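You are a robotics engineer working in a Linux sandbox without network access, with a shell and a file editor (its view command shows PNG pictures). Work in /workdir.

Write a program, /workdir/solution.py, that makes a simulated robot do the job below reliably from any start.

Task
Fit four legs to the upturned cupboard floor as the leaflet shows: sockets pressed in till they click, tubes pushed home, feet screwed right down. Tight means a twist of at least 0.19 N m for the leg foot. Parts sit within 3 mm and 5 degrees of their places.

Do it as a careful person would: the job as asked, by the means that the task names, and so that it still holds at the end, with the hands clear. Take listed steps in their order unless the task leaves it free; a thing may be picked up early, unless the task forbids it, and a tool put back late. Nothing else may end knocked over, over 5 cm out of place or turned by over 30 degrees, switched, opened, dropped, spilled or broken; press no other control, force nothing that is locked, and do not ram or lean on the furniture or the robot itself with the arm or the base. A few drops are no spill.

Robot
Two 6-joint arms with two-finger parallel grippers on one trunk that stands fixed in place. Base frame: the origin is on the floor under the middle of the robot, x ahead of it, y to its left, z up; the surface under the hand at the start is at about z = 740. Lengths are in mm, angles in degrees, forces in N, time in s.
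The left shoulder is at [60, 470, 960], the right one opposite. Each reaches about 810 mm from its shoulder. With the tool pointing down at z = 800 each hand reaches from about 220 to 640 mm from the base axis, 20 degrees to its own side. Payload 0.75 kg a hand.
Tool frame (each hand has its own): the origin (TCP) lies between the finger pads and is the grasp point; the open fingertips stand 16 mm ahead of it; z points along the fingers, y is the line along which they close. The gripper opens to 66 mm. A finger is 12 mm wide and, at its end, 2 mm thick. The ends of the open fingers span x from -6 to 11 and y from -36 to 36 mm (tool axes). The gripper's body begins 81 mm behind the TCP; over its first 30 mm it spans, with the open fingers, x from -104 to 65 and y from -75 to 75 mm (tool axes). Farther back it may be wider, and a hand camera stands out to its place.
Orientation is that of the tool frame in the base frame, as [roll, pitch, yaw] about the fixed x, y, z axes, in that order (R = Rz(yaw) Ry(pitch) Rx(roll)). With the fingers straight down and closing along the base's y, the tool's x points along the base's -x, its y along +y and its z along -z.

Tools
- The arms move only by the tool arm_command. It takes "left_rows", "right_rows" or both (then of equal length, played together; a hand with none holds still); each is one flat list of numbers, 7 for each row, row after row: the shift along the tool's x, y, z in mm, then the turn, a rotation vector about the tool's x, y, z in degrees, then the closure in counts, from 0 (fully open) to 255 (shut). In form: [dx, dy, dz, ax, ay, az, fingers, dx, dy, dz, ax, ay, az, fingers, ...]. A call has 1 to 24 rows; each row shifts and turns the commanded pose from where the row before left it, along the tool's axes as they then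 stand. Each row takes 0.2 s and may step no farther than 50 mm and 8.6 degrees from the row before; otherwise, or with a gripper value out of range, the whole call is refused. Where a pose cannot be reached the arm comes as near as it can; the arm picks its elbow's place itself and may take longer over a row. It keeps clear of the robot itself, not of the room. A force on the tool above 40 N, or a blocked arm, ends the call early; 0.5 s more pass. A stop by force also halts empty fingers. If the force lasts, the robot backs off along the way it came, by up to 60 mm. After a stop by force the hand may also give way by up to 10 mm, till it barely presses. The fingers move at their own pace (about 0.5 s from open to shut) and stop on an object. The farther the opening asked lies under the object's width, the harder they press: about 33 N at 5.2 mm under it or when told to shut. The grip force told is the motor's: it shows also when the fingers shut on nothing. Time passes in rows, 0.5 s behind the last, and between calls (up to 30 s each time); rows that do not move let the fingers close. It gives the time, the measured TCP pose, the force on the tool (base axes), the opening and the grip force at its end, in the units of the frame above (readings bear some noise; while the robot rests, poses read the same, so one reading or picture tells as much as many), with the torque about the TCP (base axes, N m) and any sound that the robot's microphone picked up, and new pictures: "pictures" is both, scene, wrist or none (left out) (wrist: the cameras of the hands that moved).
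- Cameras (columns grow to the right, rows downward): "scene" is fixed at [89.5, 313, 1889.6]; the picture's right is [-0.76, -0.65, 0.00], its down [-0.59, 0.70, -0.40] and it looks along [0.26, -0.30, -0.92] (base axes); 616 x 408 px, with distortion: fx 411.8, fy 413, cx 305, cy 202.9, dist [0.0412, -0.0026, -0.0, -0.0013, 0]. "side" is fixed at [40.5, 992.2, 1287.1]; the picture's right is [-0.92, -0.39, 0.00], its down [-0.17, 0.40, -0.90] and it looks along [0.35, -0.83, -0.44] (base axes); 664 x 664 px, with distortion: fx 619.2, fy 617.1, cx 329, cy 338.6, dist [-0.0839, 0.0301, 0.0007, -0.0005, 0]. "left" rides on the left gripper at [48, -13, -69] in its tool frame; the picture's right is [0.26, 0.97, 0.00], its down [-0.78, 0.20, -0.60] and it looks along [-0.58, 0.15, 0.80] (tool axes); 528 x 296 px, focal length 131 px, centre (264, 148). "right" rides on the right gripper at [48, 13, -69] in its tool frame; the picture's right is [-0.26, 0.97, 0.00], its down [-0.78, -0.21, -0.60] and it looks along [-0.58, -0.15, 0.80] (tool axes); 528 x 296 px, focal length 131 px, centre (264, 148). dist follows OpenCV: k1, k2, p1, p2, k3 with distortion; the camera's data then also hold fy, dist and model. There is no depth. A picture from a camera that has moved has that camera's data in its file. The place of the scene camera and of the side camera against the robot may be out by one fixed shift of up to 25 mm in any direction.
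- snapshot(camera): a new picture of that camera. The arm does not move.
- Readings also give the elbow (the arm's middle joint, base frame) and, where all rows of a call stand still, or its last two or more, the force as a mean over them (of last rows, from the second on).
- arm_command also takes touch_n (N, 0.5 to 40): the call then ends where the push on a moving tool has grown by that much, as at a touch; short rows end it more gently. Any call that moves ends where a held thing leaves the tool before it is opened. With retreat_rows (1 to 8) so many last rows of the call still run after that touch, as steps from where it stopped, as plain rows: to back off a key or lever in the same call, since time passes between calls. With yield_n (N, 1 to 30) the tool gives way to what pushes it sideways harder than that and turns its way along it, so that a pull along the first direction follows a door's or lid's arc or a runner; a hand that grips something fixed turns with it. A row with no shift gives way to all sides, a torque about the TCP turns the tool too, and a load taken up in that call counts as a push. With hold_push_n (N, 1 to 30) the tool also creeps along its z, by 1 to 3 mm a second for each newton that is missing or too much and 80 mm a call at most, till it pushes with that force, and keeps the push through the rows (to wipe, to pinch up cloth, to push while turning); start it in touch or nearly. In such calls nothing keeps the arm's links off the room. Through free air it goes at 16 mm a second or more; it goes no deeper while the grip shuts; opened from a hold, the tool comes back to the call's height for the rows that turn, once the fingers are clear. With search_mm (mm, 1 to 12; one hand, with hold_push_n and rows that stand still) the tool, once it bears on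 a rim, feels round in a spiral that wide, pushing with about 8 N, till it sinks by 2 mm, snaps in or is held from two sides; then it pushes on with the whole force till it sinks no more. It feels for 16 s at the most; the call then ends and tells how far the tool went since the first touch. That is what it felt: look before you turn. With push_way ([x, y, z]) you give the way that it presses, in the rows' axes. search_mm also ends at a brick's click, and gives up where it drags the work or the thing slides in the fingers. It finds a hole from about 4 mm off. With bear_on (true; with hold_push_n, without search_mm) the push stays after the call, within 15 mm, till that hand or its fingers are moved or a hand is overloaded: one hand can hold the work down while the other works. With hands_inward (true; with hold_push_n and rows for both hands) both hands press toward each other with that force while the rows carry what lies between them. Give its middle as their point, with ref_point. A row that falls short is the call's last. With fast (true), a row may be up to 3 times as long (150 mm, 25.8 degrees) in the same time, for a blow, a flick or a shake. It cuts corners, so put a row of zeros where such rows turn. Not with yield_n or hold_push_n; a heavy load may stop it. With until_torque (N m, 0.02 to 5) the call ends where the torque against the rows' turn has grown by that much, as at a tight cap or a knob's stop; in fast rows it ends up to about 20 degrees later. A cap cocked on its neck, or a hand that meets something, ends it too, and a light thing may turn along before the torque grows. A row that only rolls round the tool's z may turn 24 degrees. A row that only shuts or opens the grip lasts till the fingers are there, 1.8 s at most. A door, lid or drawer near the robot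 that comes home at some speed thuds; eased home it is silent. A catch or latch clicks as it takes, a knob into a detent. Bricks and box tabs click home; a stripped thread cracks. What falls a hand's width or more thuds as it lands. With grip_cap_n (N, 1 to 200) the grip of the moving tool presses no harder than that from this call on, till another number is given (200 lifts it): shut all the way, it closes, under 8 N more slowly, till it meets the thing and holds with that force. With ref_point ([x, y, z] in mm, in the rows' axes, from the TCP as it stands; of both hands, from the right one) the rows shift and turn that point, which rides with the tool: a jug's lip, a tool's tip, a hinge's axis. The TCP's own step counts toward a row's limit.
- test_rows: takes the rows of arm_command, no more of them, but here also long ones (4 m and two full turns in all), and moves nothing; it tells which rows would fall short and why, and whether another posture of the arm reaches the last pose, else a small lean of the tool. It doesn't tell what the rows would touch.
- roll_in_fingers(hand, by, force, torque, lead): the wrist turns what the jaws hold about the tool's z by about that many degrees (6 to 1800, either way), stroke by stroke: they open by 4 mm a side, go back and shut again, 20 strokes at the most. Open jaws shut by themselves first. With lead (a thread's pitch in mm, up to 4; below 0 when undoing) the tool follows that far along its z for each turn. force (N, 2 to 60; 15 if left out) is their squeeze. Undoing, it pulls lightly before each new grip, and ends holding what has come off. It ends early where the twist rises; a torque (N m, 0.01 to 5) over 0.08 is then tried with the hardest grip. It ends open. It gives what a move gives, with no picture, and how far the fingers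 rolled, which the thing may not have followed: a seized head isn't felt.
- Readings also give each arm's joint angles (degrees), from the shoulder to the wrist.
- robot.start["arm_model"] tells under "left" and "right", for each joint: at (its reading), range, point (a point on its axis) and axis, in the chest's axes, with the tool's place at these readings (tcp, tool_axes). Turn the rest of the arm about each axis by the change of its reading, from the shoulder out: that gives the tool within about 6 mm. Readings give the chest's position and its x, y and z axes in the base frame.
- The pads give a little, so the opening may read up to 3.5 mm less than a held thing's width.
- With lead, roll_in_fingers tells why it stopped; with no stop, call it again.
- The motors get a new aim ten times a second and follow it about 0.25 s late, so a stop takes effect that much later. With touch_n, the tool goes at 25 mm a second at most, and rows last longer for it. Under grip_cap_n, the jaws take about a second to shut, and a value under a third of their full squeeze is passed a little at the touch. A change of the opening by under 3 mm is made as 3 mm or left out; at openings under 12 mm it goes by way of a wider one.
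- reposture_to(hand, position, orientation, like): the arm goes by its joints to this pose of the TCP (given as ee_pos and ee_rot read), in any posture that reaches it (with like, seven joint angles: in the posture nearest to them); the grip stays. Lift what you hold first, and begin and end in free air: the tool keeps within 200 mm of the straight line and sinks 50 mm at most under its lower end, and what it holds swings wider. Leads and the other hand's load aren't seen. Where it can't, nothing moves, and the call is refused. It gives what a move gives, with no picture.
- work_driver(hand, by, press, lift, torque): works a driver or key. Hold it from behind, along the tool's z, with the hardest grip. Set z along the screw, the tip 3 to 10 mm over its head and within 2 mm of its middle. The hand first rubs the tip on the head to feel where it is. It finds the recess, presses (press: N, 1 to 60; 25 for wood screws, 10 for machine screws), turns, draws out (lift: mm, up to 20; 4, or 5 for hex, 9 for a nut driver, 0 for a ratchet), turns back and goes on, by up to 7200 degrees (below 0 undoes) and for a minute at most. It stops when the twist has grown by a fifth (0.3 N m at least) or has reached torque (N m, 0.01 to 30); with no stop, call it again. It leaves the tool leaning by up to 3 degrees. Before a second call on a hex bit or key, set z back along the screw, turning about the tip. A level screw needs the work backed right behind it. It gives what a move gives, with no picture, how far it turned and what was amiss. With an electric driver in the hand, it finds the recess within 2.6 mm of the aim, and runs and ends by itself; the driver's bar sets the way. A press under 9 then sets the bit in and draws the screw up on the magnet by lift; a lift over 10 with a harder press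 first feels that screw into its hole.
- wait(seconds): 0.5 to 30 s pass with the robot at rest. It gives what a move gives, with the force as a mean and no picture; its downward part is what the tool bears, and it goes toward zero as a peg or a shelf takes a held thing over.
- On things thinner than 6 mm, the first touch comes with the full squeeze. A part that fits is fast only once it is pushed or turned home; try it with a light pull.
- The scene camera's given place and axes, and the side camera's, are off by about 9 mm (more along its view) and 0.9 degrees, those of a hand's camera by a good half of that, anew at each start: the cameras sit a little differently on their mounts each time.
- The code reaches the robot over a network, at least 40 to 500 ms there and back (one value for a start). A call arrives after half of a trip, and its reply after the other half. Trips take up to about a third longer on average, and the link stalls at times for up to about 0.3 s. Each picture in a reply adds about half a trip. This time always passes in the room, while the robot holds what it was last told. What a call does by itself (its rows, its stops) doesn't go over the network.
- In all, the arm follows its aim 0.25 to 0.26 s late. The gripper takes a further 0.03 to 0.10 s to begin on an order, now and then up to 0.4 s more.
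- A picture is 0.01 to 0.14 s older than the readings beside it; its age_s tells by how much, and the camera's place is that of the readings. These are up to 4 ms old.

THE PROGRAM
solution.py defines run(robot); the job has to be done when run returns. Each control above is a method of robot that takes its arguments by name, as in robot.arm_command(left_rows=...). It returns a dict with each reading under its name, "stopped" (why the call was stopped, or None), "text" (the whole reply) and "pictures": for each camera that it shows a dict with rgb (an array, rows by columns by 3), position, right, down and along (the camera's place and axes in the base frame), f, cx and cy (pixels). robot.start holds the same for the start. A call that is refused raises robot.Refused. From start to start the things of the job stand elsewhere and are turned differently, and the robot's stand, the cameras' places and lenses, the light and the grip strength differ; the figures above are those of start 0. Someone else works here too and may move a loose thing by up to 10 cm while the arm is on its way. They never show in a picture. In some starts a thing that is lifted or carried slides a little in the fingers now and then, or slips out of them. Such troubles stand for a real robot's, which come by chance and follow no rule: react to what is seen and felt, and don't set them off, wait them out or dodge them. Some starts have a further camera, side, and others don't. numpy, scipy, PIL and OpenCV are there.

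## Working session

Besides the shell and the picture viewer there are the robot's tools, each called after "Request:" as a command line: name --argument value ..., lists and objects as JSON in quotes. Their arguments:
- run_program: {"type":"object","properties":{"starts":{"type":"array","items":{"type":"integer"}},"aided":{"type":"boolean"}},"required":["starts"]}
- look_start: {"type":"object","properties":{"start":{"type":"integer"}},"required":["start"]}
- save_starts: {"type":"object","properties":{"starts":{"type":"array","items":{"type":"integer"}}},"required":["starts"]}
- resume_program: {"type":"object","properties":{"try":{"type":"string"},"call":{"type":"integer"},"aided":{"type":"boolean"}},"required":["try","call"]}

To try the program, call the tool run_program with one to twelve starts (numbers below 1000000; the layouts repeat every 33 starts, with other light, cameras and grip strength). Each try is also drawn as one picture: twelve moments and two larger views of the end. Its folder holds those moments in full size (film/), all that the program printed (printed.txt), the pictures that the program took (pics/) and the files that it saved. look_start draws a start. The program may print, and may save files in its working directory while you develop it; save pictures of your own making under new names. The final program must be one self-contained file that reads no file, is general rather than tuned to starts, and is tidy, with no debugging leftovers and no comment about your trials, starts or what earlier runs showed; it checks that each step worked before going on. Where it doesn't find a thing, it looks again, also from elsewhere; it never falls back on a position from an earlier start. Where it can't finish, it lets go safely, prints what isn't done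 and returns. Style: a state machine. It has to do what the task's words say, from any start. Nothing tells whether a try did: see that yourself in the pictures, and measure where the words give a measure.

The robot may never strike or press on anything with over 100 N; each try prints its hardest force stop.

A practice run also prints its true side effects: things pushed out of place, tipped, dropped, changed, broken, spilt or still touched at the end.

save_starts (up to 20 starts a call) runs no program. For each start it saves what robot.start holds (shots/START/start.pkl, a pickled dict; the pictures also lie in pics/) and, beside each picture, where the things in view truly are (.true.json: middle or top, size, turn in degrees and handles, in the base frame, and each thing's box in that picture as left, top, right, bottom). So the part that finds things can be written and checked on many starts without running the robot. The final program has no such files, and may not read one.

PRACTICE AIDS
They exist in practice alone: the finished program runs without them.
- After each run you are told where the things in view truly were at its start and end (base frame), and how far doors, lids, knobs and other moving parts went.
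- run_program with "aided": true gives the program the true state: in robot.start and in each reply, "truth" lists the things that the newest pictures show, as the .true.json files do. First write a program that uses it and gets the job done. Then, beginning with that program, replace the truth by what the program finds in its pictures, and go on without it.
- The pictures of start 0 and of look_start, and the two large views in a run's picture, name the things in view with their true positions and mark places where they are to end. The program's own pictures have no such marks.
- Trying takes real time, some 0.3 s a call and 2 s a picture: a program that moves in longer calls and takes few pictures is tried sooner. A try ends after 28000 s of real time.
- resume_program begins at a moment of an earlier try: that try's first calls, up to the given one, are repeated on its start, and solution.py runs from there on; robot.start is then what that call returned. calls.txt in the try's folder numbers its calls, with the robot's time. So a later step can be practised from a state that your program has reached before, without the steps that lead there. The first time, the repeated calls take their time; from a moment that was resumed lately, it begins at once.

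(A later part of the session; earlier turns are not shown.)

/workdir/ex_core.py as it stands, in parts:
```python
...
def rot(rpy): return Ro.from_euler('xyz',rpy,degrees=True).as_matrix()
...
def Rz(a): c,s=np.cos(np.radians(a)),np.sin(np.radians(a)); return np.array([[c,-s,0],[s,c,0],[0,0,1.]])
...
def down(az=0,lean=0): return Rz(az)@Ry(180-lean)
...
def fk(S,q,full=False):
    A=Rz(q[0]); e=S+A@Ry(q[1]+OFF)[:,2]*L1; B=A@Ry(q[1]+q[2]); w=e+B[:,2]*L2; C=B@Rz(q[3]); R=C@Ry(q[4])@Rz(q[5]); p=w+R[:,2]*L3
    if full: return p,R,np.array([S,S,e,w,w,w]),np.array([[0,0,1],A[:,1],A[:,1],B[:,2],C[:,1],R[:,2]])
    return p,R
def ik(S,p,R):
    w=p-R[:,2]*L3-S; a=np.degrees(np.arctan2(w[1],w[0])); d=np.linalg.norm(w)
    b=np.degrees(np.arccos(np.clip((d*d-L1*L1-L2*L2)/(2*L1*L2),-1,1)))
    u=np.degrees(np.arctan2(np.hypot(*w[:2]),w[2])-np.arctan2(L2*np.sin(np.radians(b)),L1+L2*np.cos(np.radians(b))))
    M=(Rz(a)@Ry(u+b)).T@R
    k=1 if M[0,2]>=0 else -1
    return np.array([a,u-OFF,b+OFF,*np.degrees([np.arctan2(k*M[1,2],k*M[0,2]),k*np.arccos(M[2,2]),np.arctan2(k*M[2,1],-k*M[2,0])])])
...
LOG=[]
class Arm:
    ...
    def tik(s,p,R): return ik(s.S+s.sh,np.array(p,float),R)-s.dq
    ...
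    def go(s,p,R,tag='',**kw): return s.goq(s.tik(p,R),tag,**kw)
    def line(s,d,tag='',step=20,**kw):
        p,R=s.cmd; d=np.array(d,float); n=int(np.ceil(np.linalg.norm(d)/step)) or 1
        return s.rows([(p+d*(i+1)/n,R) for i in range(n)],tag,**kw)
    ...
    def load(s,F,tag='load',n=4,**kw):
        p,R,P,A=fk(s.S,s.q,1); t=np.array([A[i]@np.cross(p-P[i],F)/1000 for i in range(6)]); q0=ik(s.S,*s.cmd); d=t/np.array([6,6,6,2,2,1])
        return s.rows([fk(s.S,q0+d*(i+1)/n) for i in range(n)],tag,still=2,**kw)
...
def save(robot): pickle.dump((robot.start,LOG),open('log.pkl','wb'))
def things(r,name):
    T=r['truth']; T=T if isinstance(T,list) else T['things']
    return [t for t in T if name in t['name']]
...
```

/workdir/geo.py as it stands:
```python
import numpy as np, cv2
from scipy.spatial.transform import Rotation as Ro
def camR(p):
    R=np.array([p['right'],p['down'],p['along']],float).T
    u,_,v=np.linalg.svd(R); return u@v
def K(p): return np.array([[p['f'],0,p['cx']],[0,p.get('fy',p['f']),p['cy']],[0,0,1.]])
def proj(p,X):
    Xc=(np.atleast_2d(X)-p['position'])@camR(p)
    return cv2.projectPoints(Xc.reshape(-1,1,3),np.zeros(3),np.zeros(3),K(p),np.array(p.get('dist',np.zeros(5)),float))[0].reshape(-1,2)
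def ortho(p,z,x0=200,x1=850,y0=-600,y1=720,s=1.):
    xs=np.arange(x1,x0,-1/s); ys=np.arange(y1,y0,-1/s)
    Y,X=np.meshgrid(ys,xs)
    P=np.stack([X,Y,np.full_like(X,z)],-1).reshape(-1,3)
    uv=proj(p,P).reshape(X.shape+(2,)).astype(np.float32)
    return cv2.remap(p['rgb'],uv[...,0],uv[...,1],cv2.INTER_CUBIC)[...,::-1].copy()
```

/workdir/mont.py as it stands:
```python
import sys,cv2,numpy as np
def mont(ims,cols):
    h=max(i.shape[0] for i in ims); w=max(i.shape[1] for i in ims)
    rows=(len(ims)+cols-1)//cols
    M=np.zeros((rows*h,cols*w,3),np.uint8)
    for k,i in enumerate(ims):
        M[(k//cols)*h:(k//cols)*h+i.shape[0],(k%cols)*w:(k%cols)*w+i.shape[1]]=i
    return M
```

View /workdir/v/a.png

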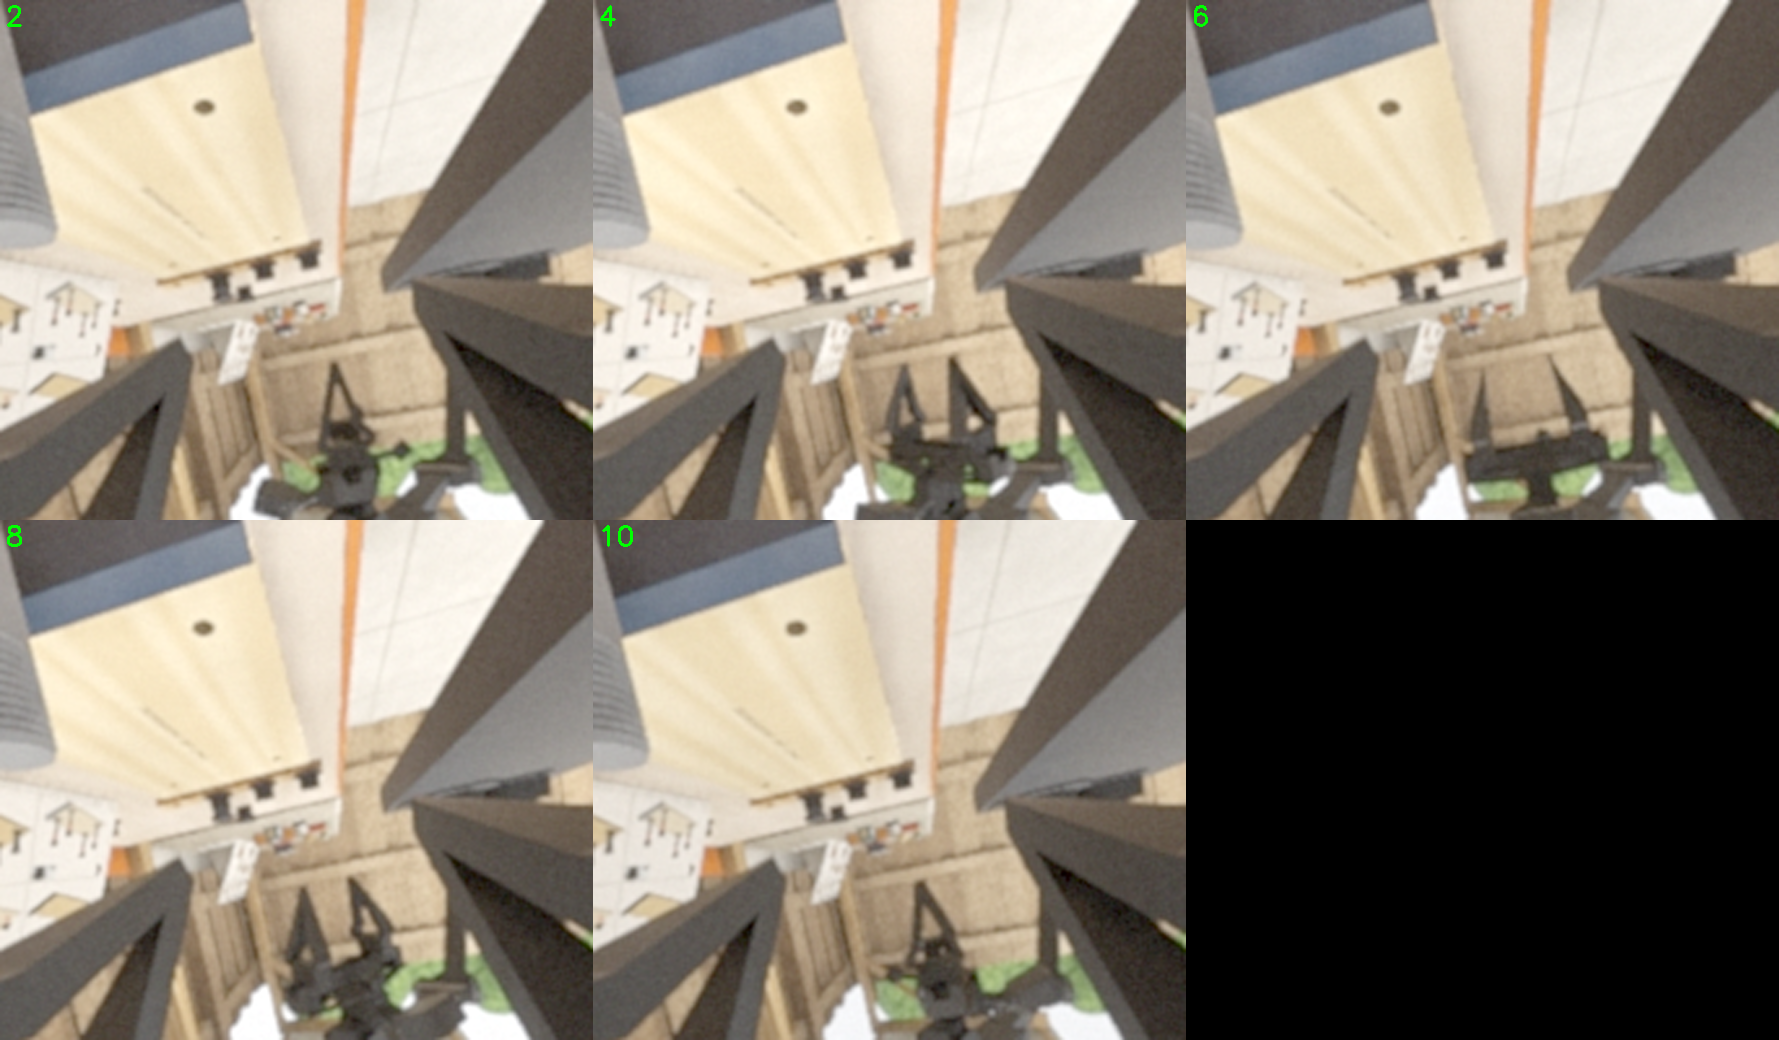

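```bash
cd /workdir && python3 an3.py | grep -A1 ' 0 cost' ; python3 - <<'E'
import pickle,cv2,numpy as np
from ex_core import *
from geo import camR
from mont import mont
s,L=pickle.load(open('runs/023_start0/log.pkl','rb')); ims=[]
dq={'left':np.array([-.5,-.13,.63,1.77,-1.02,.23]),'right':np.array([-.59,0,.19,1.48,1.66,-2.92])}
sh={'left':np.array([60,469.2,960]),'right':np.array([66.4,-471,960])}
def tool(r,h):
    S=np.array([60,470 if h=='left' else -470,960.]); p=np.array(r[h+'_ee_pos']);R=rot(r[h+'_ee_rot']); return p,R,fk(sh[h],ik(S,p,R)+dq[h])
for i,ax in [(2,0),(6,1),(10,0)]:
    r=L[i-1][4]; P=r['pictures']['right']; p,R,(pt,Rt)=tool(r,'right'); Rc=Rt@R.T@camR(P); tc=pt+Rt@R.T@(P['position']-p)
    _,_,(pl,Rl)=tool(r,'left')
    a,z=np.meshgrid(np.arange(-140,140,.5),np.arange(-200,50,.5)); X=np.zeros(a.shape+(3,)); X[...,ax]=a; X[...,2]=z
    c=(X@Rl.T+pl-tc)@Rc; uv=(c[...,:2]/c[...,2:]*P['f']+[263.5,147.5]).astype(np.float32)
    im=cv2.remap(P['rgb'][...,::-1].copy(),uv[...,0],uv[...,1],cv2.INTER_CUBIC); im=(255*(im/255.)**.6).astype(np.uint8)
    for k in range(-140,140,20): cv2.line(im,((k+140)*2,0),((k+140)*2,500),(0,0,255) if k==0 else (255,200,0),1)
    for k in range(-200,50,20): cv2.line(im,(0,(k+200)*2),(560,(k+200)*2),(0,0,255) if k==0 else (255,200,0),1)
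    ims.append(im)
cv2.imwrite('v/a.png',mont(ims,3))
E
```

```text
left 0 cost 89 med 0.197 dq [ 0.5  -0.13  0.63 -1.77 -1.02 -0.23] cam [-0.67  0.24  1.11  0.75 -7.03 -1.77] g [-0.  0.  0.  0. -0.  0.] bl [-0. -0. -0. -0.  0. -0.] [ 0.21 -0.01  0.77]
   rms [0.12 0.29 0.1  1.16 1.09 1.64]
--
right 0 cost 95 med 0.216 dq [-0.59 -0.01  0.19  1.48  1.66 -2.92] cam [-0.33  0.58 -1.42 -2.42 -2.94 -4.69] g [-0.  0. -0.  0.  0. -0.] bl [-0. -0. -0. -0. -0. -0.] [-0.13 -6.43  1.07]
   rms [0.14 0.22 0.13 1.41 0.85 0.81]
```

View /workdir/v/a.png

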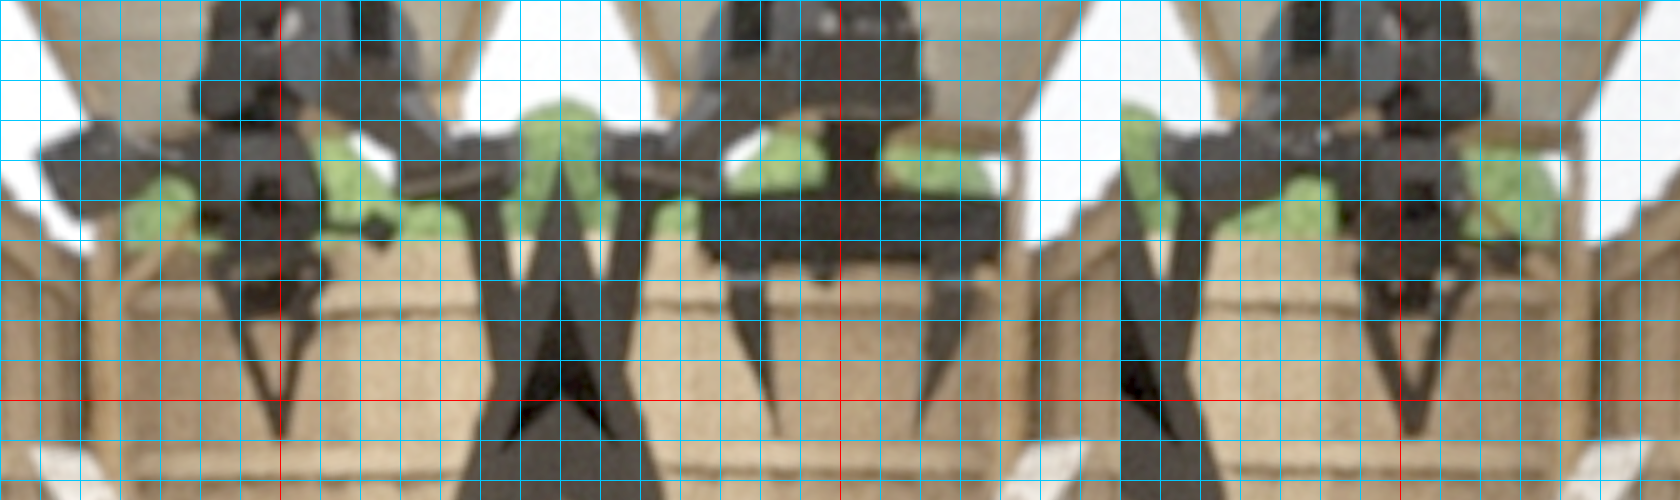

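```bash
cd /workdir && cat > ex2.py <<'E'

def look(a,P,R,tag):
    a.go(P,R,tag,step=48,still=1,pictures='wrist')
def run(robot):
    import builtins
    pr=builtins.print; builtins.print=lambda *a,**k:None
    L=Arm(robot,'left'); Rr=Arm(robot,'right')
    for a in (L,Rr): a.dq[:]=0; a.sh=np.zeros(3)
    cx,cy=things(robot.start,'panel')[0]['centre'][:2]
    def park(a):
        s=1 if a.h=='left' else -1; a.go([70,215*s,1060],down(-88*s),'park',step=48)
    park(L); park(Rr)
    LOG.append(('scene','scene',0,0,robot.snapshot(camera='scene')))
    for a in (L,Rr):
        s=1 if a.h=='left' else -1
        def pose(x,y,z,spin,lean=0,side=0):
            d=np.array([x,y,0.])-a.S; az=np.degrees(np.arctan2(d[1],d[0])); r=np.hypot(*d[:2]); rm=545+200*np.sin(np.radians(lean))*np.cos(np.radians(side))-max(0,z-930)*.5
            p=a.S+d*min(1,rm/r); p[2]=z
            return p,down(az+side*s,lean)@Rz((spin+side)*s)
        m=cy+s*90
        for v in [(cx-20,m,990,0),(cx-60,m,930,-90),(cx-60,m-s*60,930,-160),(cx-60,m,930,90),(cx-60,m,930,160),(cx-80,m+s*70,930,40,25,70),(cx-80,m+s*50,930,-40,25,-70),(cx,m,930,0,25),(cx-130,cy+s*200,940,0,-20),(cx-80,cy+s*130,900,-30)]:
            look(a,*pose(*v),'cal')
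        for v in [(cx-70,cy+s*380,960,0),(cx+70,cy+s*330,950,-60),(cx+120,cy+s*400,940,0),(cx+160,cy+s*330,920,70,10)]:
            look(a,*pose(*v),'sur')
        for v in [(cx-80,cy+s*330,930,0),(cx+60,cy+s*130,930,-40)]:
            p,R=pose(*v); a.go(p,R,'j'); q=a.tik(p,R)
            for d in ([0,0,-20],[0,0,0],[0,0,0],[0,0,-3],[0,0,-3],[0,0,3],[0,0,3],[0,0,3],[0,0,3],[0,0,14],[0,0,0],[0,0,0],[3,0,0],[3,0,0],[-3,0,0],[-3,0,0],[-3,0,0],[0,3,0],[0,3,0],[0,-3,0],[0,-3,0],[0,-3,0],[0,0,-10],[0,0,0]):
                a.line(d,'j',step=5)
        park(a)
    builtins.print=pr
    save(robot)
E
cat ex_core.py ex2.py > solution.py
```

```text
(no output)
```

Request:
run_program --starts '[3,4,8,9,12,15]' --aided true

```text
start 3: the program ran to its end; ended at 203 s after 135 calls; force stops 0; side effects: none; picture: runs/024_start3/film.png
truly, at the start (base frame, mm): leg tube middle [331.0, -185.0, 800.0], turned -81.0 degrees; leg tube middle [431.0, -317.0, 800.0], turned 166.0 degrees; leg tube middle [506.0, -335.0, 800.0], turned 10.0 degrees; leg tube middle [731.0, -230.0, 800.0], turned -23.0 degrees; leg socket middle [296.0, 395.0, 761.0], turned -14.0 degrees; leg foot middle [399.0, 481.0, 760.0], turned -137.0 degrees; leg socket middle [425.0, 345.0, 763.0], turned -90.0 degrees; leg foot middle [638.0, 480.0, 760.0], turned -123.0 degrees; leg socket middle [513.0, 345.0, 763.0], turned -90.0 degrees; leg foot middle [330.0, -419.0, 760.0], turned -113.0 degrees; leg socket middle [654.0, 386.0, 761.0], turned 170.0 degrees; leg foot middle [645.0, -157.0, 760.0], turned 178.0 degrees; cupboard floor panel middle [460.0, 59.0, 758.0], turned -90.0 degrees
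truly, at the end (base frame, mm): leg tube middle [331.0, -185.0, 800.0], turned -81.0 degrees; leg tube middle [431.0, -317.0, 800.0], turned 166.0 degrees; leg tube middle [506.0, -335.0, 800.0], turned 10.0 degrees; leg tube middle [731.0, -230.0, 800.0], turned -23.0 degrees; leg socket middle [296.0, 395.0, 761.0], turned -14.0 degrees; leg foot middle [399.0, 481.0, 760.0], turned -137.0 degrees; leg socket middle [425.0, 345.0, 763.0], turned -90.0 degrees; leg foot middle [638.0, 480.0, 760.0], turned -123.0 degrees; leg socket middle [513.0, 345.0, 763.0], turned -90.0 degrees; leg foot middle [330.0, -419.0, 760.0], turned -113.0 degrees; leg socket middle [654.0, 386.0, 761.0], turned 170.0 degrees; leg foot middle [645.0, -157.0, 760.0], turned 178.0 degrees

start 4: the program ran to its end; ended at 210 s after 135 calls; force stops 0; side effects: none; picture: runs/024_start4/film.png
truly, at the start (base frame, mm): leg tube middle [291.0, -245.0, 800.0], turned -89.0 degrees; leg tube middle [425.0, -230.0, 800.0], turned -90.0 degrees; leg tube middle [513.0, -230.0, 800.0], turned -90.0 degrees; leg tube middle [628.0, -154.0, 800.0], turned 164.0 degrees; leg socket middle [437.0, 479.0, 760.0], turned 62.0 degrees; leg foot middle [432.0, 579.0, 760.0], turned -171.0 degrees; leg socket middle [425.0, 345.0, 763.0], turned -90.0 degrees; leg foot middle [332.0, 551.0, 760.0], turned 10.0 degrees; leg socket middle [504.0, 294.0, 761.0], turned 166.0 degrees; leg foot middle [434.0, -340.0, 760.0], turned 122.0 degrees; leg socket middle [672.0, 471.0, 760.0], turned 64.0 degrees; leg foot middle [548.0, -380.0, 760.0], turned 1.0 degrees; cupboard floor panel middle [460.0, 59.0, 758.0], turned -90.0 degrees
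truly, at the end (base frame, mm): leg tube middle [291.0, -245.0, 800.0], turned -89.0 degrees; leg tube middle [425.0, -230.0, 800.0], turned -90.0 degrees; leg tube middle [513.0, -230.0, 800.0], turned -90.0 degrees; leg tube middle [628.0, -154.0, 800.0], turned 164.0 degrees; leg socket middle [437.0, 479.0, 760.0], turned 62.0 degrees; leg foot middle [432.0, 579.0, 760.0], turned -171.0 degrees; leg socket middle [425.0, 345.0, 763.0], turned -90.0 degrees; leg foot middle [332.0, 551.0, 760.0], turned 10.0 degrees; leg socket middle [504.0, 294.0, 761.0], turned 166.0 degrees; leg foot middle [434.0, -340.0, 760.0], turned 122.0 degrees; leg socket middle [672.0, 471.0, 760.0], turned 64.0 degrees; leg foot middle [548.0, -380.0, 760.0], turned 1.0 degrees

start 8: the program ran to its end; ended at 206 s after 135 calls; force stops 0; side effects: none; picture: runs/024_start8/film.png
truly, at the start (base frame, mm): leg tube middle [287.0, -193.0, 800.0], turned 151.0 degrees; leg tube middle [348.0, -277.0, 800.0], turned 66.0 degrees; leg tube middle [520.0, -389.0, 800.0], turned -134.0 degrees; leg tube middle [627.0, -430.0, 800.0], turned 98.0 degrees; leg socket middle [329.0, 294.0, 761.0], turned 34.0 degrees; leg foot middle [344.0, 412.0, 760.0], turned -101.0 degrees; leg socket middle [425.0, 245.0, 763.0], turned -90.0 degrees; leg foot middle [636.0, 139.0, 760.0], turned -94.0 degrees; leg socket middle [513.0, 245.0, 763.0], turned -90.0 degrees; leg foot middle [361.0, -439.0, 760.0], turned 89.0 degrees; leg socket middle [722.0, 293.0, 760.0], turned -113.0 degrees; leg foot middle [693.0, -320.0, 760.0], turned 101.0 degrees; cupboard floor panel middle [460.0, -41.0, 758.0], turned -90.0 degrees
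truly, at the end (base frame, mm): leg tube middle [287.0, -193.0, 800.0], turned 151.0 degrees; leg tube middle [348.0, -277.0, 800.0], turned 66.0 degrees; leg tube middle [520.0, -389.0, 800.0], turned -134.0 degrees; leg tube middle [627.0, -430.0, 800.0], turned 98.0 degrees; leg socket middle [329.0, 294.0, 761.0], turned 34.0 degrees; leg foot middle [344.0, 412.0, 760.0], turned -101.0 degrees; leg socket middle [425.0, 245.0, 763.0], turned -90.0 degrees; leg foot middle [636.0, 139.0, 760.0], turned -94.0 degrees; leg socket middle [513.0, 245.0, 763.0], turned -90.0 degrees; leg foot middle [361.0, -439.0, 760.0], turned 89.0 degrees; leg socket middle [722.0, 293.0, 760.0], turned -113.0 degrees; leg foot middle [693.0, -320.0, 760.0], turned 101.0 degrees

start 9: the program ran to its end; ended at 244 s after 135 calls; force stops 0; side effects: none; picture: runs/024_start9/film.png
truly, at the start (base frame, mm): leg tube middle [343.0, -243.0, 800.0], turned 2.0 degrees; leg tube middle [475.0, -280.0, 800.0], turned -90.0 degrees; leg tube middle [574.0, -326.0, 800.0], turned 120.0 degrees; leg tube middle [758.0, -352.0, 800.0], turned 82.0 degrees; leg socket middle [388.0, 356.0, 760.0], turned -126.0 degrees; leg foot middle [391.0, 468.0, 760.0], turned -100.0 degrees; leg socket middle [511.0, 345.0, 761.0], turned -99.0 degrees; leg foot middle [549.0, 479.0, 760.0], turned 153.0 degrees; leg socket middle [607.0, 349.0, 760.0], turned 132.0 degrees; leg foot middle [398.0, -454.0, 760.0], turned 80.0 degrees; leg socket middle [721.0, 309.0, 760.0], turned 45.0 degrees; leg foot middle [618.0, -427.0, 760.0], turned 31.0 degrees; cupboard floor panel middle [510.0, 9.0, 758.0], turned -90.0 degrees
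truly, at the end (base frame, mm): leg tube middle [343.0, -243.0, 800.0], turned 2.0 degrees; leg tube middle [475.0, -280.0, 800.0], turned -90.0 degrees; leg tube middle [574.0, -326.0, 800.0], turned 120.0 degrees; leg tube middle [758.0, -352.0, 800.0], turned 82.0 degrees; leg socket middle [388.0, 356.0, 760.0], turned -126.0 degrees; leg foot middle [391.0, 468.0, 760.0], turned -100.0 degrees; leg socket middle [511.0, 345.0, 761.0], turned -99.0 degrees; leg foot middle [549.0, 479.0, 760.0], turned 153.0 degrees; leg socket middle [607.0, 349.0, 760.0], turned 132.0 degrees; leg foot middle [398.0, -454.0, 760.0], turned 80.0 degrees; leg socket middle [721.0, 309.0, 760.0], turned 45.0 degrees; leg foot middle [618.0, -427.0, 760.0], turned 31.0 degrees

start 12: the program ran to its end; ended at 251 s after 135 calls; force stops 0; side effects: none; picture: runs/024_start12/film.png
truly, at the start (base frame, mm): leg tube middle [337.0, -280.0, 800.0], turned -90.0 degrees; leg tube middle [425.0, -280.0, 800.0], turned -90.0 degrees; leg tube middle [513.0, -280.0, 800.0], turned -90.0 degrees; leg tube middle [647.0, -183.0, 800.0], turned 169.0 degrees; leg socket middle [282.0, 294.0, 760.0], turned 89.0 degrees; leg foot middle [353.0, 391.0, 760.0], turned 127.0 degrees; leg socket middle [452.0, 351.0, 760.0], turned 72.0 degrees; leg foot middle [430.0, 499.0, 760.0], turned 173.0 degrees; leg socket middle [571.0, 341.0, 761.0], turned -33.0 degrees; leg foot middle [469.0, -397.0, 760.0], turned 96.0 degrees; leg socket middle [665.0, 293.0, 760.0], turned 58.0 degrees; leg foot middle [366.0, -437.0, 760.0], turned 39.0 degrees; cupboard floor panel middle [460.0, 9.0, 758.0], turned -90.0 degrees
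truly, at the end (base frame, mm): leg tube middle [337.0, -280.0, 800.0], turned -90.0 degrees; leg tube middle [425.0, -280.0, 800.0], turned -90.0 degrees; leg tube middle [513.0, -280.0, 800.0], turned -90.0 degrees; leg tube middle [647.0, -183.0, 800.0], turned 169.0 degrees; leg socket middle [282.0, 294.0, 760.0], turned 89.0 degrees; leg foot middle [353.0, 391.0, 760.0], turned 127.0 degrees; leg socket middle [452.0, 351.0, 760.0], turned 72.0 degrees; leg foot middle [430.0, 499.0, 760.0], turned 173.0 degrees; leg socket middle [571.0, 341.0, 761.0], turned -33.0 degrees; leg foot middle [469.0, -397.0, 760.0], turned 96.0 degrees; leg socket middle [665.0, 293.0, 760.0], turned 58.0 degrees; leg foot middle [366.0, -437.0, 760.0], turned 39.0 degrees

start 15: the program ran to its end; ended at 246 s after 135 calls; force stops 0; side effects: none; picture: runs/024_start15/film.png
truly, at the start (base frame, mm): leg tube middle [287.0, -130.0, 800.0], turned -90.0 degrees; leg tube middle [375.0, -130.0, 800.0], turned -90.0 degrees; leg tube middle [463.0, -130.0, 800.0], turned -90.0 degrees; leg tube middle [557.0, -85.0, 800.0], turned -11.0 degrees; leg socket middle [327.0, 556.0, 760.0], turned -114.0 degrees; leg foot middle [337.0, 673.0, 760.0], turned -113.0 degrees; leg socket middle [375.0, 445.0, 763.0], turned -90.0 degrees; leg foot middle [429.0, 574.0, 760.0], turned -12.0 degrees; leg socket middle [507.0, 495.0, 761.0], turned -27.0 degrees; leg foot middle [647.0, -145.0, 760.0], turned 173.0 degrees; leg socket middle [598.0, 365.0, 760.0], turned 174.0 degrees; leg foot middle [541.0, -320.0, 760.0], turned -51.0 degrees; cupboard floor panel middle [410.0, 159.0, 758.0], turned -90.0 degrees
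truly, at the end (base frame, mm): leg tube middle [287.0, -130.0, 800.0], turned -90.0 degrees; leg tube middle [375.0, -130.0, 800.0], turned -90.0 degrees; leg tube middle [463.0, -130.0, 800.0], turned -90.0 degrees; leg tube middle [557.0, -85.0, 800.0], turned -11.0 degrees; leg socket middle [327.0, 556.0, 760.0], turned -114.0 degrees; leg foot middle [337.0, 673.0, 760.0], turned -113.0 degrees; leg socket middle [375.0, 445.0, 763.0], turned -90.0 degrees; leg foot middle [429.0, 574.0, 760.0], turned -12.0 degrees; leg socket middle [507.0, 495.0, 761.0], turned -27.0 degrees; leg foot middle [647.0, -145.0, 760.0], turned 173.0 degrees; leg socket middle [598.0, 365.0, 760.0], turned 174.0 degrees; leg foot middle [541.0, -320.0, 760.0], turned -51.0 degrees
```

```bash
cd /workdir && cat > aj.py <<'E'
import pickle,sys,numpy as np
from ex_core import *
s,L=pickle.load(open('runs/024_start%s/log.pkl'%sys.argv[1],'rb')); h=sys.argv[2]
S=np.array([60,470 if h=='left' else -470,960.]); prev=None
for i,l in enumerate(L):
    if not l or l[0]!=h: continue
    _,tag,pc,Rc,r=l; qc=ik(S,pc,Rc); p=np.array(r[h+'_ee_pos']); q=ik(S,p,rot(r[h+'_ee_rot']))
    if prev is not None and tag==sys.argv[3]: print(i,'dq',(qc-prev)[:5].clip(-9,9),'e',qc-q,'dp',p-pc,'F',np.array(r[h+'_wrist_force']).round(0).astype(int))
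    prev=qc
E
python3 aj.py 3 left j | head -50
```

```text
18 dq [-5.97 -9.00  9.00  0.00 -7.99] e [-0.71 -0.24 -0.06  1.22  0.07 -1.34] dp [-0.10  0.30 -1.60] F [ 8 -1  0]
19 dq [ 0.00  1.81  2.07  0.00 -3.87] e [-0.48  0.47  0.23  1.16  0.09 -1.05] dp [ 1.90 -1.20  3.80] F [ 1  0  3]
20 dq [ 0.00  0.00  0.00  0.00  0.00] e [-0.48  0.42  0.25  1.16  0.02 -1.04] dp [ 1.70 -1.20  3.60] F [ 1  2  2]
21 dq [ 0.00  0.00  0.00  0.00  0.00] e [-0.47  0.44  0.19  1.16  0.06 -1.14] dp [ 1.50 -1.20  3.40] F [ 1  1  3]
22 dq [ 0.00  0.29  0.29  0.00 -0.58] e [-0.53  0.42  0.25  1.16  0.02 -1.11] dp [ 1.80 -0.90  3.60] F [ 1  0  3]
23 dq [ 0.00  0.30  0.28  0.00 -0.58] e [-0.49  0.52  0.30  1.17 -0.03 -1.08] dp [ 2.00 -1.20  4.40] F [ 2  0  3]
24 dq [ 0.00 -0.30 -0.28 -0.00  0.58] e [-0.50  0.30 -0.10  1.16  0.19 -1.08] dp [ 0.20 -0.70  1.30] F [ 0  1  0]
25 dq [ 0.00 -0.29 -0.29 -0.00  0.58] e [-0.46  0.00 -0.36  1.15  0.15 -1.03] dp [-1.80 -0.40 -1.60] F [-1  1 -2]
26 dq [ 0.00 -0.29 -0.30 -0.00  0.58] e [-0.50 -0.37 -0.58  1.26  0.33 -1.11] dp [-2.80 -0.30 -4.70] F [-2  2 -2]
27 dq [ 0.00 -0.28 -0.30 -0.00  0.58] e [-0.51 -0.63 -0.81  1.24  0.43 -1.21] dp [-4.00  0.10 -7.30] F [-2  0 -5]
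28 dq [ 0.00 -1.24 -1.47 -0.00  2.71] e [-0.46 -0.58 -1.12  1.21  0.48 -1.09] dp [-5.30  0.10 -8.50] F [-1  0 -5]
29 dq [ 0.00  0.00  0.00  0.00  0.00] e [-0.47 -0.52 -1.12  1.21  0.53 -1.10] dp [-5.10  0.10 -8.20] F [ 0  1 -5]
30 dq [ 0.00  0.00  0.00  0.00  0.00] e [-0.46 -0.54 -1.06  1.21  0.48 -1.09] dp [-4.90  0.00 -8.00] F [-1  0 -4]
31 dq [ 0.13  0.51 -0.62 -0.00  0.11] e [-0.31  0.02 -1.34  1.22  0.50 -0.94] dp [-6.30 -0.50 -6.10] F [-3  0 -4]
32 dq [ 0.12  0.51 -0.63 -0.00  0.12] e [-0.23  0.54 -1.20  1.22  0.45 -0.86] dp [-5.50 -1.20 -2.50] F [-8  1 -1]
33 dq [-0.12 -0.51  0.63  0.00 -0.12] e [-0.36  0.02 -0.55  1.22  0.31 -0.99] dp [-2.40 -1.20 -2.40] F [ 0 -1 -2]
34 dq [-0.13 -0.51  0.62  0.00 -0.11] e [-0.47 -0.50  0.08  1.22  0.11 -1.10] dp [ 0.30 -1.20 -2.50] F [ 8 -2  0]
35 dq [-0.13 -0.51  0.62  0.00 -0.11] e [-0.59 -0.53 -0.08  1.22  0.30 -1.23] dp [ 0.20 -0.50 -3.40] F [ 7 -1  0]
36 dq [ 0.51 -0.13  0.15 -0.00 -0.03] e [-0.11 -0.51 -0.15  1.22  0.35 -0.75] dp [-0.70 -3.10 -3.60] F [ 8 -2  0]
37 dq [ 0.51 -0.12  0.15 -0.00 -0.03] e [ 0.02 -0.52 -0.08  1.22  0.28 -0.61] dp [-0.70 -3.90 -3.30] F [ 8 -4  0]
38 dq [-0.51  0.12 -0.15  0.00  0.03] e [-0.48 -0.36 -0.27  1.22  0.31 -1.11] dp [-0.90 -0.90 -3.30] F [ 6 -1 -1]
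39 dq [-0.51  0.13 -0.15  0.00  0.03] e [-0.58 -0.25 -0.43  1.22  0.36 -1.11] dp [-1.40 -0.20 -3.40] F [ 3  0 -1]
40 dq [-0.51  0.13 -0.16  0.00  0.03] e [-0.73 -0.14 -0.54  1.23  0.37 -1.27] dp [-1.70  0.80 -3.30] F [ 1  0  0]
41 dq [ 0.00  0.88  1.07  0.00 -1.94] e [-0.70  0.31 -0.03  1.25  0.41 -1.29] dp [ 1.50 -0.20  1.70] F [ 1 -1  4]
42 dq [ 0.00  0.00  0.00  0.00  0.00] e [-0.70  0.25  0.00  1.25  0.34 -1.28] dp [ 1.40 -0.20  1.50] F [ 1  0  4]
43 dq [-9.00  9.00 -9.00 -0.00  9.00] e [-0.35  0.29 -1.02  0.77  0.59 -0.68] dp [-1.20  1.40 -2.60] F [-12   9  -2]
44 dq [ 0.00  0.53  2.89  0.00 -3.41] e [-0.37  0.24  0.58  0.78 -0.19 -0.65] dp [ 2.10 -0.30  5.30] F [ 2 -1  4]
45 dq [ 0.00  0.00  0.00  0.00  0.00] e [-0.37  0.25  0.50  0.78 -0.12 -0.64] dp [ 2.00 -0.30  5.00] F [ 1 -2  3]
46 dq [ 0.00  0.00  0.00  0.00  0.00] e [-0.35  0.32  0.36  0.78 -0.04 -0.63] dp [ 1.70 -0.30  4.90] F [ 2  0  3]
47 dq [ 0.00  0.10  0.39  0.00 -0.49] e [-0.36  0.14  0.73  0.71 -0.15 -0.63] dp [ 2.70 -0.60  5.10] F [ 3  0  4]
48 dq [ 0.00  0.11  0.38  0.00 -0.49] e [-0.35  0.20  0.56  0.79  0.02 -0.64] dp [ 2.50 -0.90  4.80] F [ 2  0  4]
49 dq [ 0.00 -0.11 -0.38 -0.00  0.49] e [-0.34  0.13  0.06  0.77  0.30 -0.62] dp [ 1.50 -0.30  1.60] F [-3  3  1]
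50 dq [ 0.00 -0.10 -0.39 -0.00  0.49] e [-0.34  0.09 -0.43  0.79  0.34 -0.62] dp [-0.20  0.70 -1.40] F [-7  4 -2]
51 dq [ 0.00 -0.10 -0.40 -0.00  0.50] e [-0.31 -0.06 -0.42  0.76  0.19 -0.58] dp [-0.80  0.80 -2.70] F [-11   8  -3]
52 dq [ 0.00 -0.09 -0.41 -0.00  0.50] e [-0.30 -0.20 -0.64  0.75  0.41 -0.57] dp [-1.00  0.90 -5.20] F [-4  2 -2]
53 dq [ 0.00 -0.34 -2.07 -0.00  2.41] e [-0.30 -0.37 -1.04  0.77  0.49 -0.55] dp [-2.10  1.50 -8.90] F [-7  5 -4]
54 dq [ 0.00  0.00  0.00  0.00  0.00] e [-0.30 -0.40 -0.93  0.77  0.41 -0.54] dp [-2.00  1.40 -8.60] F [-5  3 -3]
55 dq [ 0.00  0.00  0.00  0.00  0.00] e [-0.30 -0.44 -0.83  0.77  0.34 -0.54] dp [-1.90  1.30 -8.40] F [-5  4 -2]
56 dq [ 0.17  0.72 -1.30 -0.00  0.58] e [-0.15  0.32 -0.80  0.77  0.34 -0.38] dp [-2.10 -0.20 -1.20] F [-14   8  -2]
57 dq [ 0.16  0.74 -1.35 -0.00  0.60] e [ 0.01  0.28 -0.54  0.77  0.11 -0.21] dp [-2.70 -1.60 -0.10] F [-14   9  -4]
58 dq [-0.16 -0.74  1.35  0.00 -0.60] e [-0.17 -0.49  0.15  0.76  0.05 -0.40] dp [-0.10 -1.10 -3.80] F [11 -5  2]
59 dq [-0.17 -0.72  1.30  0.00 -0.58] e [-0.28 -1.01  0.03  0.70  0.14 -0.52] dp [ 0.10  0.20 -9.40] F [16 -8  0]
60 dq [-0.17 -0.70  1.26  0.00 -0.56] e [-0.43 -0.80 -0.46  0.70  0.42 -0.58] dp [ 0.10  1.80 -9.90] F [15 -9  1]
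61 dq [ 0.27 -0.42  0.76 -0.00 -0.33] e [-0.18 -0.87 -0.25  0.70  0.27 -0.32] dp [-0.90 -0.40 -9.40] F [15 -9  1]
62 dq [ 0.28 -0.41  0.74 -0.00 -0.32] e [ 0.09 -1.20  0.40  0.70 -0.05 -0.05] dp [-1.10 -3.20 -9.10] F [15 -9  1]
63 dq [-0.28  0.41 -0.74  0.00  0.32] e [-0.20 -0.81 -0.25  0.75 -0.01 -0.35] dp [-1.70  0.10 -8.80] F [-2  1 -3]
64 dq [-0.27  0.42 -0.76  0.00  0.33] e [-0.45 -0.35 -0.74  0.70  0.24 -0.60] dp [-1.00  2.70 -7.10] F [-7  5 -2]
65 dq [-0.27  0.43 -0.77  0.00  0.34] e [-0.34  0.16 -0.84  0.75  0.26 -0.58] dp [-1.60  1.70 -2.90] F [-9  7 -3]
66 dq [ 0.00  0.23  1.49  0.00 -1.73] e [-0.33  0.22  0.44  0.77 -0.02 -0.48] dp [ 1.80 -0.60  4.40] F [ 2 -1  3]
67 dq [ 0.00  0.00  0.00  0.00  0.00] e [-0.32  0.23  0.36  0.77  0.05 -0.58] dp [ 1.70 -0.60  4.10] F [ 3  0  3]
```

```bash
cd /workdir && python3 - <<'E'
import pickle,sys,numpy as np
from ex_core import *
s,L=pickle.load(open('runs/023_start0/log.pkl','rb'))
for l in L[8:]:
    r=l[4]; print(r['time'],r['left_joint angles'],r['left_ee_pos'],r['left_ee_rot'],r['left_wrist_force'])
for st in (3,9,12):
    s,L=pickle.load(open('runs/024_start%d/log.pkl'%st,'rb'))
    print(s['left_ee_pos'],s['left_ee_rot'],s['right_ee_pos'],s['right_ee_rot'])
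    for l in L[18:23]:
        r=l[4]; print(r['time'],r['left_joint angles'],r['left_ee_pos'],r['left_ee_rot'],r['left_wrist_force'])
print(L[20][4]['text']); print(L[20][4].keys())
E
```

```text
17.9 [57.4, 31.7, 0.0, 62.4, 1.7, 86.4, -120.6] [327.2, 40.5, 963.4] [179.6, 1.7, 2.1] [-1.9, 0.9, 0.6]
18.8 [57.4, 31.7, 0.0, 62.3, 1.7, 86.4, -120.6] [327.2, 40.5, 963.4] [179.6, 1.7, 2.1] [-1.6, 1.7, 0.5]
22.1 [57.4, 31.7, 0.0, 62.4, 1.7, 86.5, -32.2] [327.2, 40.5, 963.2] [-178.3, 0.5, 90.5] [-2.6, 4.9, -1.4]
23.3 [57.4, 31.7, 0.0, 62.5, 1.9, 86.2, -32.2] [327.1, 39.5, 962.6] [-178.2, 0.8, 90.6] [3.8, -5.7, 2.4]
24.8 [57.4, 31.7, 0.0, 62.5, 1.8, 86.7, -32.1] [326.3, 41.5, 962.6] [-178.0, 0.3, 90.7] [-5.9, 9.5, -2.7]
26.3 [57.4, 31.7, 0.0, 62.4, 1.7, 86.8, -32.1] [326.7, 41.8, 963.0] [-178.1, 0.2, 90.7] [-6.4, 10.0, -4.2]
27.8 [57.4, 31.7, 0.0, 62.3, 1.8, 86.4, -32.1] [327.3, 40.4, 962.9] [-178.3, 0.6, 90.7] [-1.3, 1.6, 0.2]
[286.4, 39.3, 1052.3] [178.8, -0.7, 179.7] [393.2, -301.0, 987.3] [-179.4, -1.0, -179.8]
49.1 [13.5, 0.3, 0.0, 115.7, 1.2, 64.2, -1.4] [379.9, 389.3, 928.4] [-178.9, -0.2, 165.7] [7.6, -0.6, -0.3]
50.7 [13.7, 1.4, 0.0, 117.5, 1.2, 60.4, -1.2] [381.9, 387.8, 913.8] [-179.0, 0.8, 165.8] [1.2, 0.2, 3.4]
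51.6 [13.7, 1.4, 0.0, 117.5, 1.2, 60.4, -1.2] [381.7, 387.8, 913.6] [-179.0, 0.7, 165.8] [1.1, 1.5, 2.5]
52.6 [13.7, 1.4, 0.0, 117.5, 1.2, 60.4, -1.2] [381.5, 387.8, 913.4] [-179.0, 0.7, 165.7] [1.1, 1.1, 3.1]
53.6 [13.7, 1.7, 0.0, 117.8, 1.2, 59.8, -1.2] [381.8, 388.1, 910.6] [-179.0, 0.7, 165.8] [0.6, 0.3, 3.4]
[347.6, 60.5, 1024.1] [178.9, -0.9, 179.7] [467.8, -347.8, 979.3] [-179.7, -1.1, -179.8]
56.7 [19.0, 11.4, 0.0, 101.4, 0.7, 67.7, -0.9] [430.6, 340.1, 926.8] [-179.4, -0.4, 160.4] [9.8, -2.5, 0.5]
58.6 [19.1, 12.1, 0.0, 103.0, 0.9, 64.4, -0.8] [431.8, 338.2, 913.8] [-179.2, 0.6, 160.5] [0.8, -0.2, 2.8]
59.8 [19.1, 12.1, 0.0, 103.1, 0.9, 64.4, -0.8] [431.6, 338.2, 913.5] [-179.2, 0.5, 160.5] [1.1, 0.1, 2.1]
61.0 [19.1, 12.1, 0.0, 103.1, 0.9, 64.4, -0.8] [431.5, 338.3, 913.3] [-179.2, 0.5, 160.5] [0.2, -0.9, 1.8]
62.3 [19.1, 12.2, 0.0, 103.3, 0.9, 63.9, -0.8] [432.1, 337.9, 911.8] [-179.2, 0.7, 160.5] [1.7, -1.1, 3.5]
[347.2, 62.6, 1010.2] [179.0, -0.8, 179.7] [439.1, -362.9, 994.4] [-179.6, -1.0, -179.9]
57.2 [22.1, 3.3, 0.0, 112.0, 0.8, 65.0, -0.6] [380.5, 337.1, 928.3] [-179.3, -0.2, 157.7] [7.5, -2.5, -0.8]
59.1 [22.1, 4.0, 0.0, 114.0, 0.8, 61.3, -0.6] [381.4, 336.8, 914.4] [-179.3, 0.8, 157.7] [2.3, 0.6, 3.0]
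60.4 [22.1, 4.0, 0.0, 114.0, 0.8, 61.3, -0.6] [381.3, 336.8, 914.2] [-179.3, 0.8, 157.7] [1.4, 0.7, 2.8]
61.6 [22.1, 4.0, 0.0, 114.0, 0.8, 61.3, -0.6] [381.1, 336.8, 914.0] [-179.3, 0.7, 157.7] [0.8, 0.5, 2.9]
62.9 [22.1, 4.4, 0.0, 114.3, 0.8, 60.5, -0.6] [381.6, 336.6, 911.0] [-179.3, 0.8, 157.7] [0.7, -0.1, 3.2]
time: 60.4
left_ee_pos: [381.3, 336.8, 914.2]
left_ee_rot: [-179.3, 0.8, 157.7]
left_wrist_force: [1.4, 0.7, 2.8]
left_mean force: [1.02, 0.41, 3.27]
left_moment: [0.06, 0.1, -0.12]
left_finger_gap: 65.9
left_gripper_force: 0.1
left_joint angles: [22.1, 4.0, 0.0, 114.0, 0.8, 61.3, -0.6]
left_elbow: [135.0, 440.2, 1255.1]
right_ee_pos: [72.3, -217.5, 1055.5]
right_ee_rot: [-178.8, -0.5, -92.1]
right_wrist_force: [0.3, 1.5, -0.2]
right_mean force: [0.07, 0.98, -0.32]
right_moment: [0.01, 0.04, 0.0]
right_finger_gap: 65.9
right_gripper_force: 0.1
right_joint angles: [88.2, -19.7, 0.0, 111.1, -1.2, 89.1, 0.3]
right_elbow: [58.9, -514.8, 1263.0]
left joints allow a turn about the tool's z of: [170.0, -170.0]
chest position: [0.1, 0.2, 960.0]
chest axes: [[1.0, 0.0, 0.0], [0.0, 1.0, 0.0], [0.0, 0.0, 1.0]]
dict_keys(['stopped', 'text', 'time', 'left_ee_pos', 'left_ee_rot', 'left_wrist_force', 'left_mean force', 'left_moment', 'left_finger_gap', 'left_gripper_force', 'left_joint angles', 'left_elbow', 'right_ee_pos', 'right_ee_rot', 'right_wrist_force', 'right_mean force', 'right_moment', 'right_finger_gap', 'right_gripper_force', 'right_joint angles', 'right_elbow', "left joints allow a turn about the tool's z of", 'chest position', 'chest axes', 'truth', 'pictures'])
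```

```bash
cd /workdir && cat > aj.py <<'E'
import pickle,sys,numpy as np
from ex_core import *
from scipy.optimize import least_squares
def joints(r,h):
    q=np.array(r[h+'_joint angles'])[[0,1,3,4,5,6]]
    return q*[-1,1,1,-1,1,-1] if h=='left' else q
for st in (3,4,8,9,12,15):
  s,L=pickle.load(open('runs/024_start%s/log.pkl'%st,'rb'))
  for h in ('left','right'):
    S=np.array([60,470 if h=='left' else -470,960.]); p0=np.array(s[h+'_ee_pos']); R0=rot(s[h+'_ee_rot']); D=down()@R0.T
    E=[l for l in L if l and l[0]==h]; Q=np.array([joints(l[4],h) for l in E])
    def qc(x): return np.array([ik(S,p0+x[:3]+D@(l[2]-p0),D@l[3]) for l in E])
    Q0=qc(np.zeros(3)); dq=np.diff(Q0,axis=0,prepend=Q0[:1]-9); sg=np.sign(dq); big=abs(dq)>1.5
    def grav(q):
        p,R,P,A=fk(S,q,1); e=P[2]; w=P[3]; m=[(e*.5+S*.5,1.),(e*.5+w*.5,1.5),(w*.5+p*.5,1.5)]
        return np.array([sum(k*A[i]@np.cross(c-P[i],[0,0,-9.81])/1000 for c,k in m[(0,0,1,2,2,2)[i]:]) for i in range(6)])
    G=np.array([grav(q) for q in Q])
    def res(x):
        e=qc(x)-Q; return (e-sg*x[3:9]-G*x[9:15]-x[15:21])*big
    so=least_squares(lambda x:np.r_[res(x).ravel(),x[9:15]*.3,x[15:21]*.5],np.zeros(21),loss='soft_l1',f_scale=.1); x=so.x; r=res(x)
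    print(st,h[0],'p0',x[:3],'DB',x[3:9],'g',x[10:12],x[13],'c',x[15:21],'rms',np.sqrt((r**2).sum(0)/big.sum(0)))
print(G[-10],G[20])
E
python3 aj.py
```

```text
3 l p0 [ 1.30  2.83  9.16] DB [ 0.26  0.60  0.49 -0.05  0.15  0.40] g [-0.08  0.01] -0.607305635233924 c [ 0.32 -0.20 -0.13  0.05 -0.21 -0.03] rms [ 0.19  0.35  0.35  0.08  0.30  0.17]
3 r p0 [ 4.13 -0.34  5.96] DB [ 0.23  0.56  0.58  0.18  0.07  0.35] g [-0.05 -0.14] 0.00029768027213152606 c [-0.34 -0.05 -0.04 -0.04  0.05 -0.03] rms [ 0.11  0.37  0.39  0.09  0.29  0.23]
4 l p0 [ 0.47  1.42  8.56] DB [ 0.34  0.63  0.39  0.16  0.12  0.38] g [-0.07 -0.03] -0.5823533393430944 c [ 0.19 -0.36 -0.05 -0.02 -0.01 -0.01] rms [ 0.24  0.34  0.27  0.10  0.21  0.22]
4 r p0 [ 2.82 -0.47  7.60] DB [ 0.24  0.70  0.48  0.18  0.00  0.35] g [-0.08 -0.03] -0.4465960318696446 c [-0.26 -0.05 -0.07 -0.00 -0.18 -0.04] rms [ 0.12  0.33  0.36  0.04  0.19  0.28]
8 l p0 [  0.96   1.77  10.90] DB [ 0.15  0.52  0.28  0.04  0.16  0.41] g [-0.04 -0.10] -0.005524795149089047 c [ 0.14 -0.45  0.08 -0.17  0.10  0.03] rms [ 0.13  0.28  0.40  0.02  0.18  0.17]
8 r p0 [ 1.21 -0.16  6.98] DB [ 0.26  0.57  0.50  0.14  0.13  0.42] g [-0.07 -0.10] 0.08793053721608997 c [-0.11 -0.17 -0.12  0.02  0.17  0.13] rms [ 0.22  0.32  0.30  0.03  0.26  0.41]
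9 l p0 [  2.25   2.46  11.50] DB [ 0.17  0.58  0.49  0.17  0.15  0.35] g [-0.08 -0.06] -0.11899150556412601 c [ 0.27 -0.23 -0.01 -0.06  0.06 -0.02] rms [ 0.13  0.42  0.31  0.13  0.27  0.13]
9 r p0 [ 3.55 -1.08  8.95] DB [ 0.17  0.60  0.39 -0.02  0.03  0.42] g [-0.04 -0.10] -0.45890645824201476 c [-0.29 -0.47 -0.09  0.02  0.15  0.03] rms [ 0.12  0.19  0.29  0.04  0.29  0.24]
12 l p0 [ 3.86  0.32  8.89] DB [ 0.16  0.55  0.55  0.31  0.23  0.41] g [-0.06 -0.12] -0.379806659641158 c [ 0.21  0.06  0.01  0.18 -0.03 -0.04] rms [ 0.14  0.34  0.38  0.18  0.28  0.23]
12 r p0 [ 2.55  0.81  8.82] DB [ 0.28  0.45  0.39  0.12  0.21  0.31] g [-0.06 -0.15] -0.14221635863963952 c [-0.10 -0.09 -0.10  0.10  0.42  0.08] rms [ 0.19  0.26  0.37  0.13  0.28  0.24]
15 l p0 [ 3.56 -0.57  7.89] DB [ 0.28  0.44  0.58  0.44  0.09  0.34] g [-0.04 -0.11] -0.5186782152849357 c [ 0.13 -0.08 -0.14 -0.14  0.06 -0.17] rms [ 0.20  0.25  0.23  0.19  0.17  0.34]
15 r p0 [ 2.09 -0.69  7.55] DB [ 0.27  0.78  0.55 -0.02  0.15  0.32] g [-0.09 -0.08] -0.2208739896311868 c [-0.17  0.11 -0.07 -0.07 -0.13  0.11] rms [ 0.10  0.41  0.48  0.04  0.31  0.18]
[ 0.00 15.13  6.61 -0.01 -0.01  0.00] [ 0.00 10.50  6.02 -0.01  0.02 -0.00]
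```

```bash
cd /workdir && cat > aj.py <<'E'
import pickle,sys,numpy as np
from ex_core import *
import cv2
from mont import mont
ims=[]
for st in (3,8,9,12):
  s,L=pickle.load(open('runs/024_start%s/log.pkl'%st,'rb'))
  for h in ('left','right'):
    S=np.array([60,470 if h=='left' else -470,960.]); p0=np.array(s[h+'_ee_pos']); R0=rot(s[h+'_ee_rot']); D=down()@R0.T
    E=[l for l in L if l and l[0]==h]; Q=np.array([ik(S,np.array(l[4][h+'_ee_pos']),rot(l[4][h+'_ee_rot'])) for l in E])
    x=np.array([2.5,0,8.5]); C=np.array([ik(S,p0+x+D@(l[2]-p0),D@l[3]) for l in E]); e=C-Q; dq=np.diff(C,axis=0,prepend=C[:1])
    im=np.full((440,800,3),255,np.uint8)
    for k,j in enumerate((0,1,2,4)):
        y0=55+110*k; cv2.line(im,(0,y0),(800,y0),(0,0,0),1)
        for a in(-.5,.5): cv2.line(im,(0,int(y0+a*50)),(800,int(y0+a*50)),(220,220,220),1)
        for i in range(len(e)):
            pt=(8+i*12,int(y0-e[i,j]*50))
            if i: cv2.line(im,pp,pt,(150,150,150),1)
            pp=pt; cv2.circle(im,pt,4 if abs(dq[i,j])>1.2 else 2,(0,0,255) if dq[i,j]>.02 else (255,0,0) if dq[i,j]<-.02 else (0,150,0),-1)
    cv2.putText(im,'%d %s'%(st,h),(5,15),0,.6,(0,0,0),1); ims.append(im)
cv2.imwrite('v/a.png',mont(ims[:6],2))
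E
python3 aj.py
```

```text
(no output)
```

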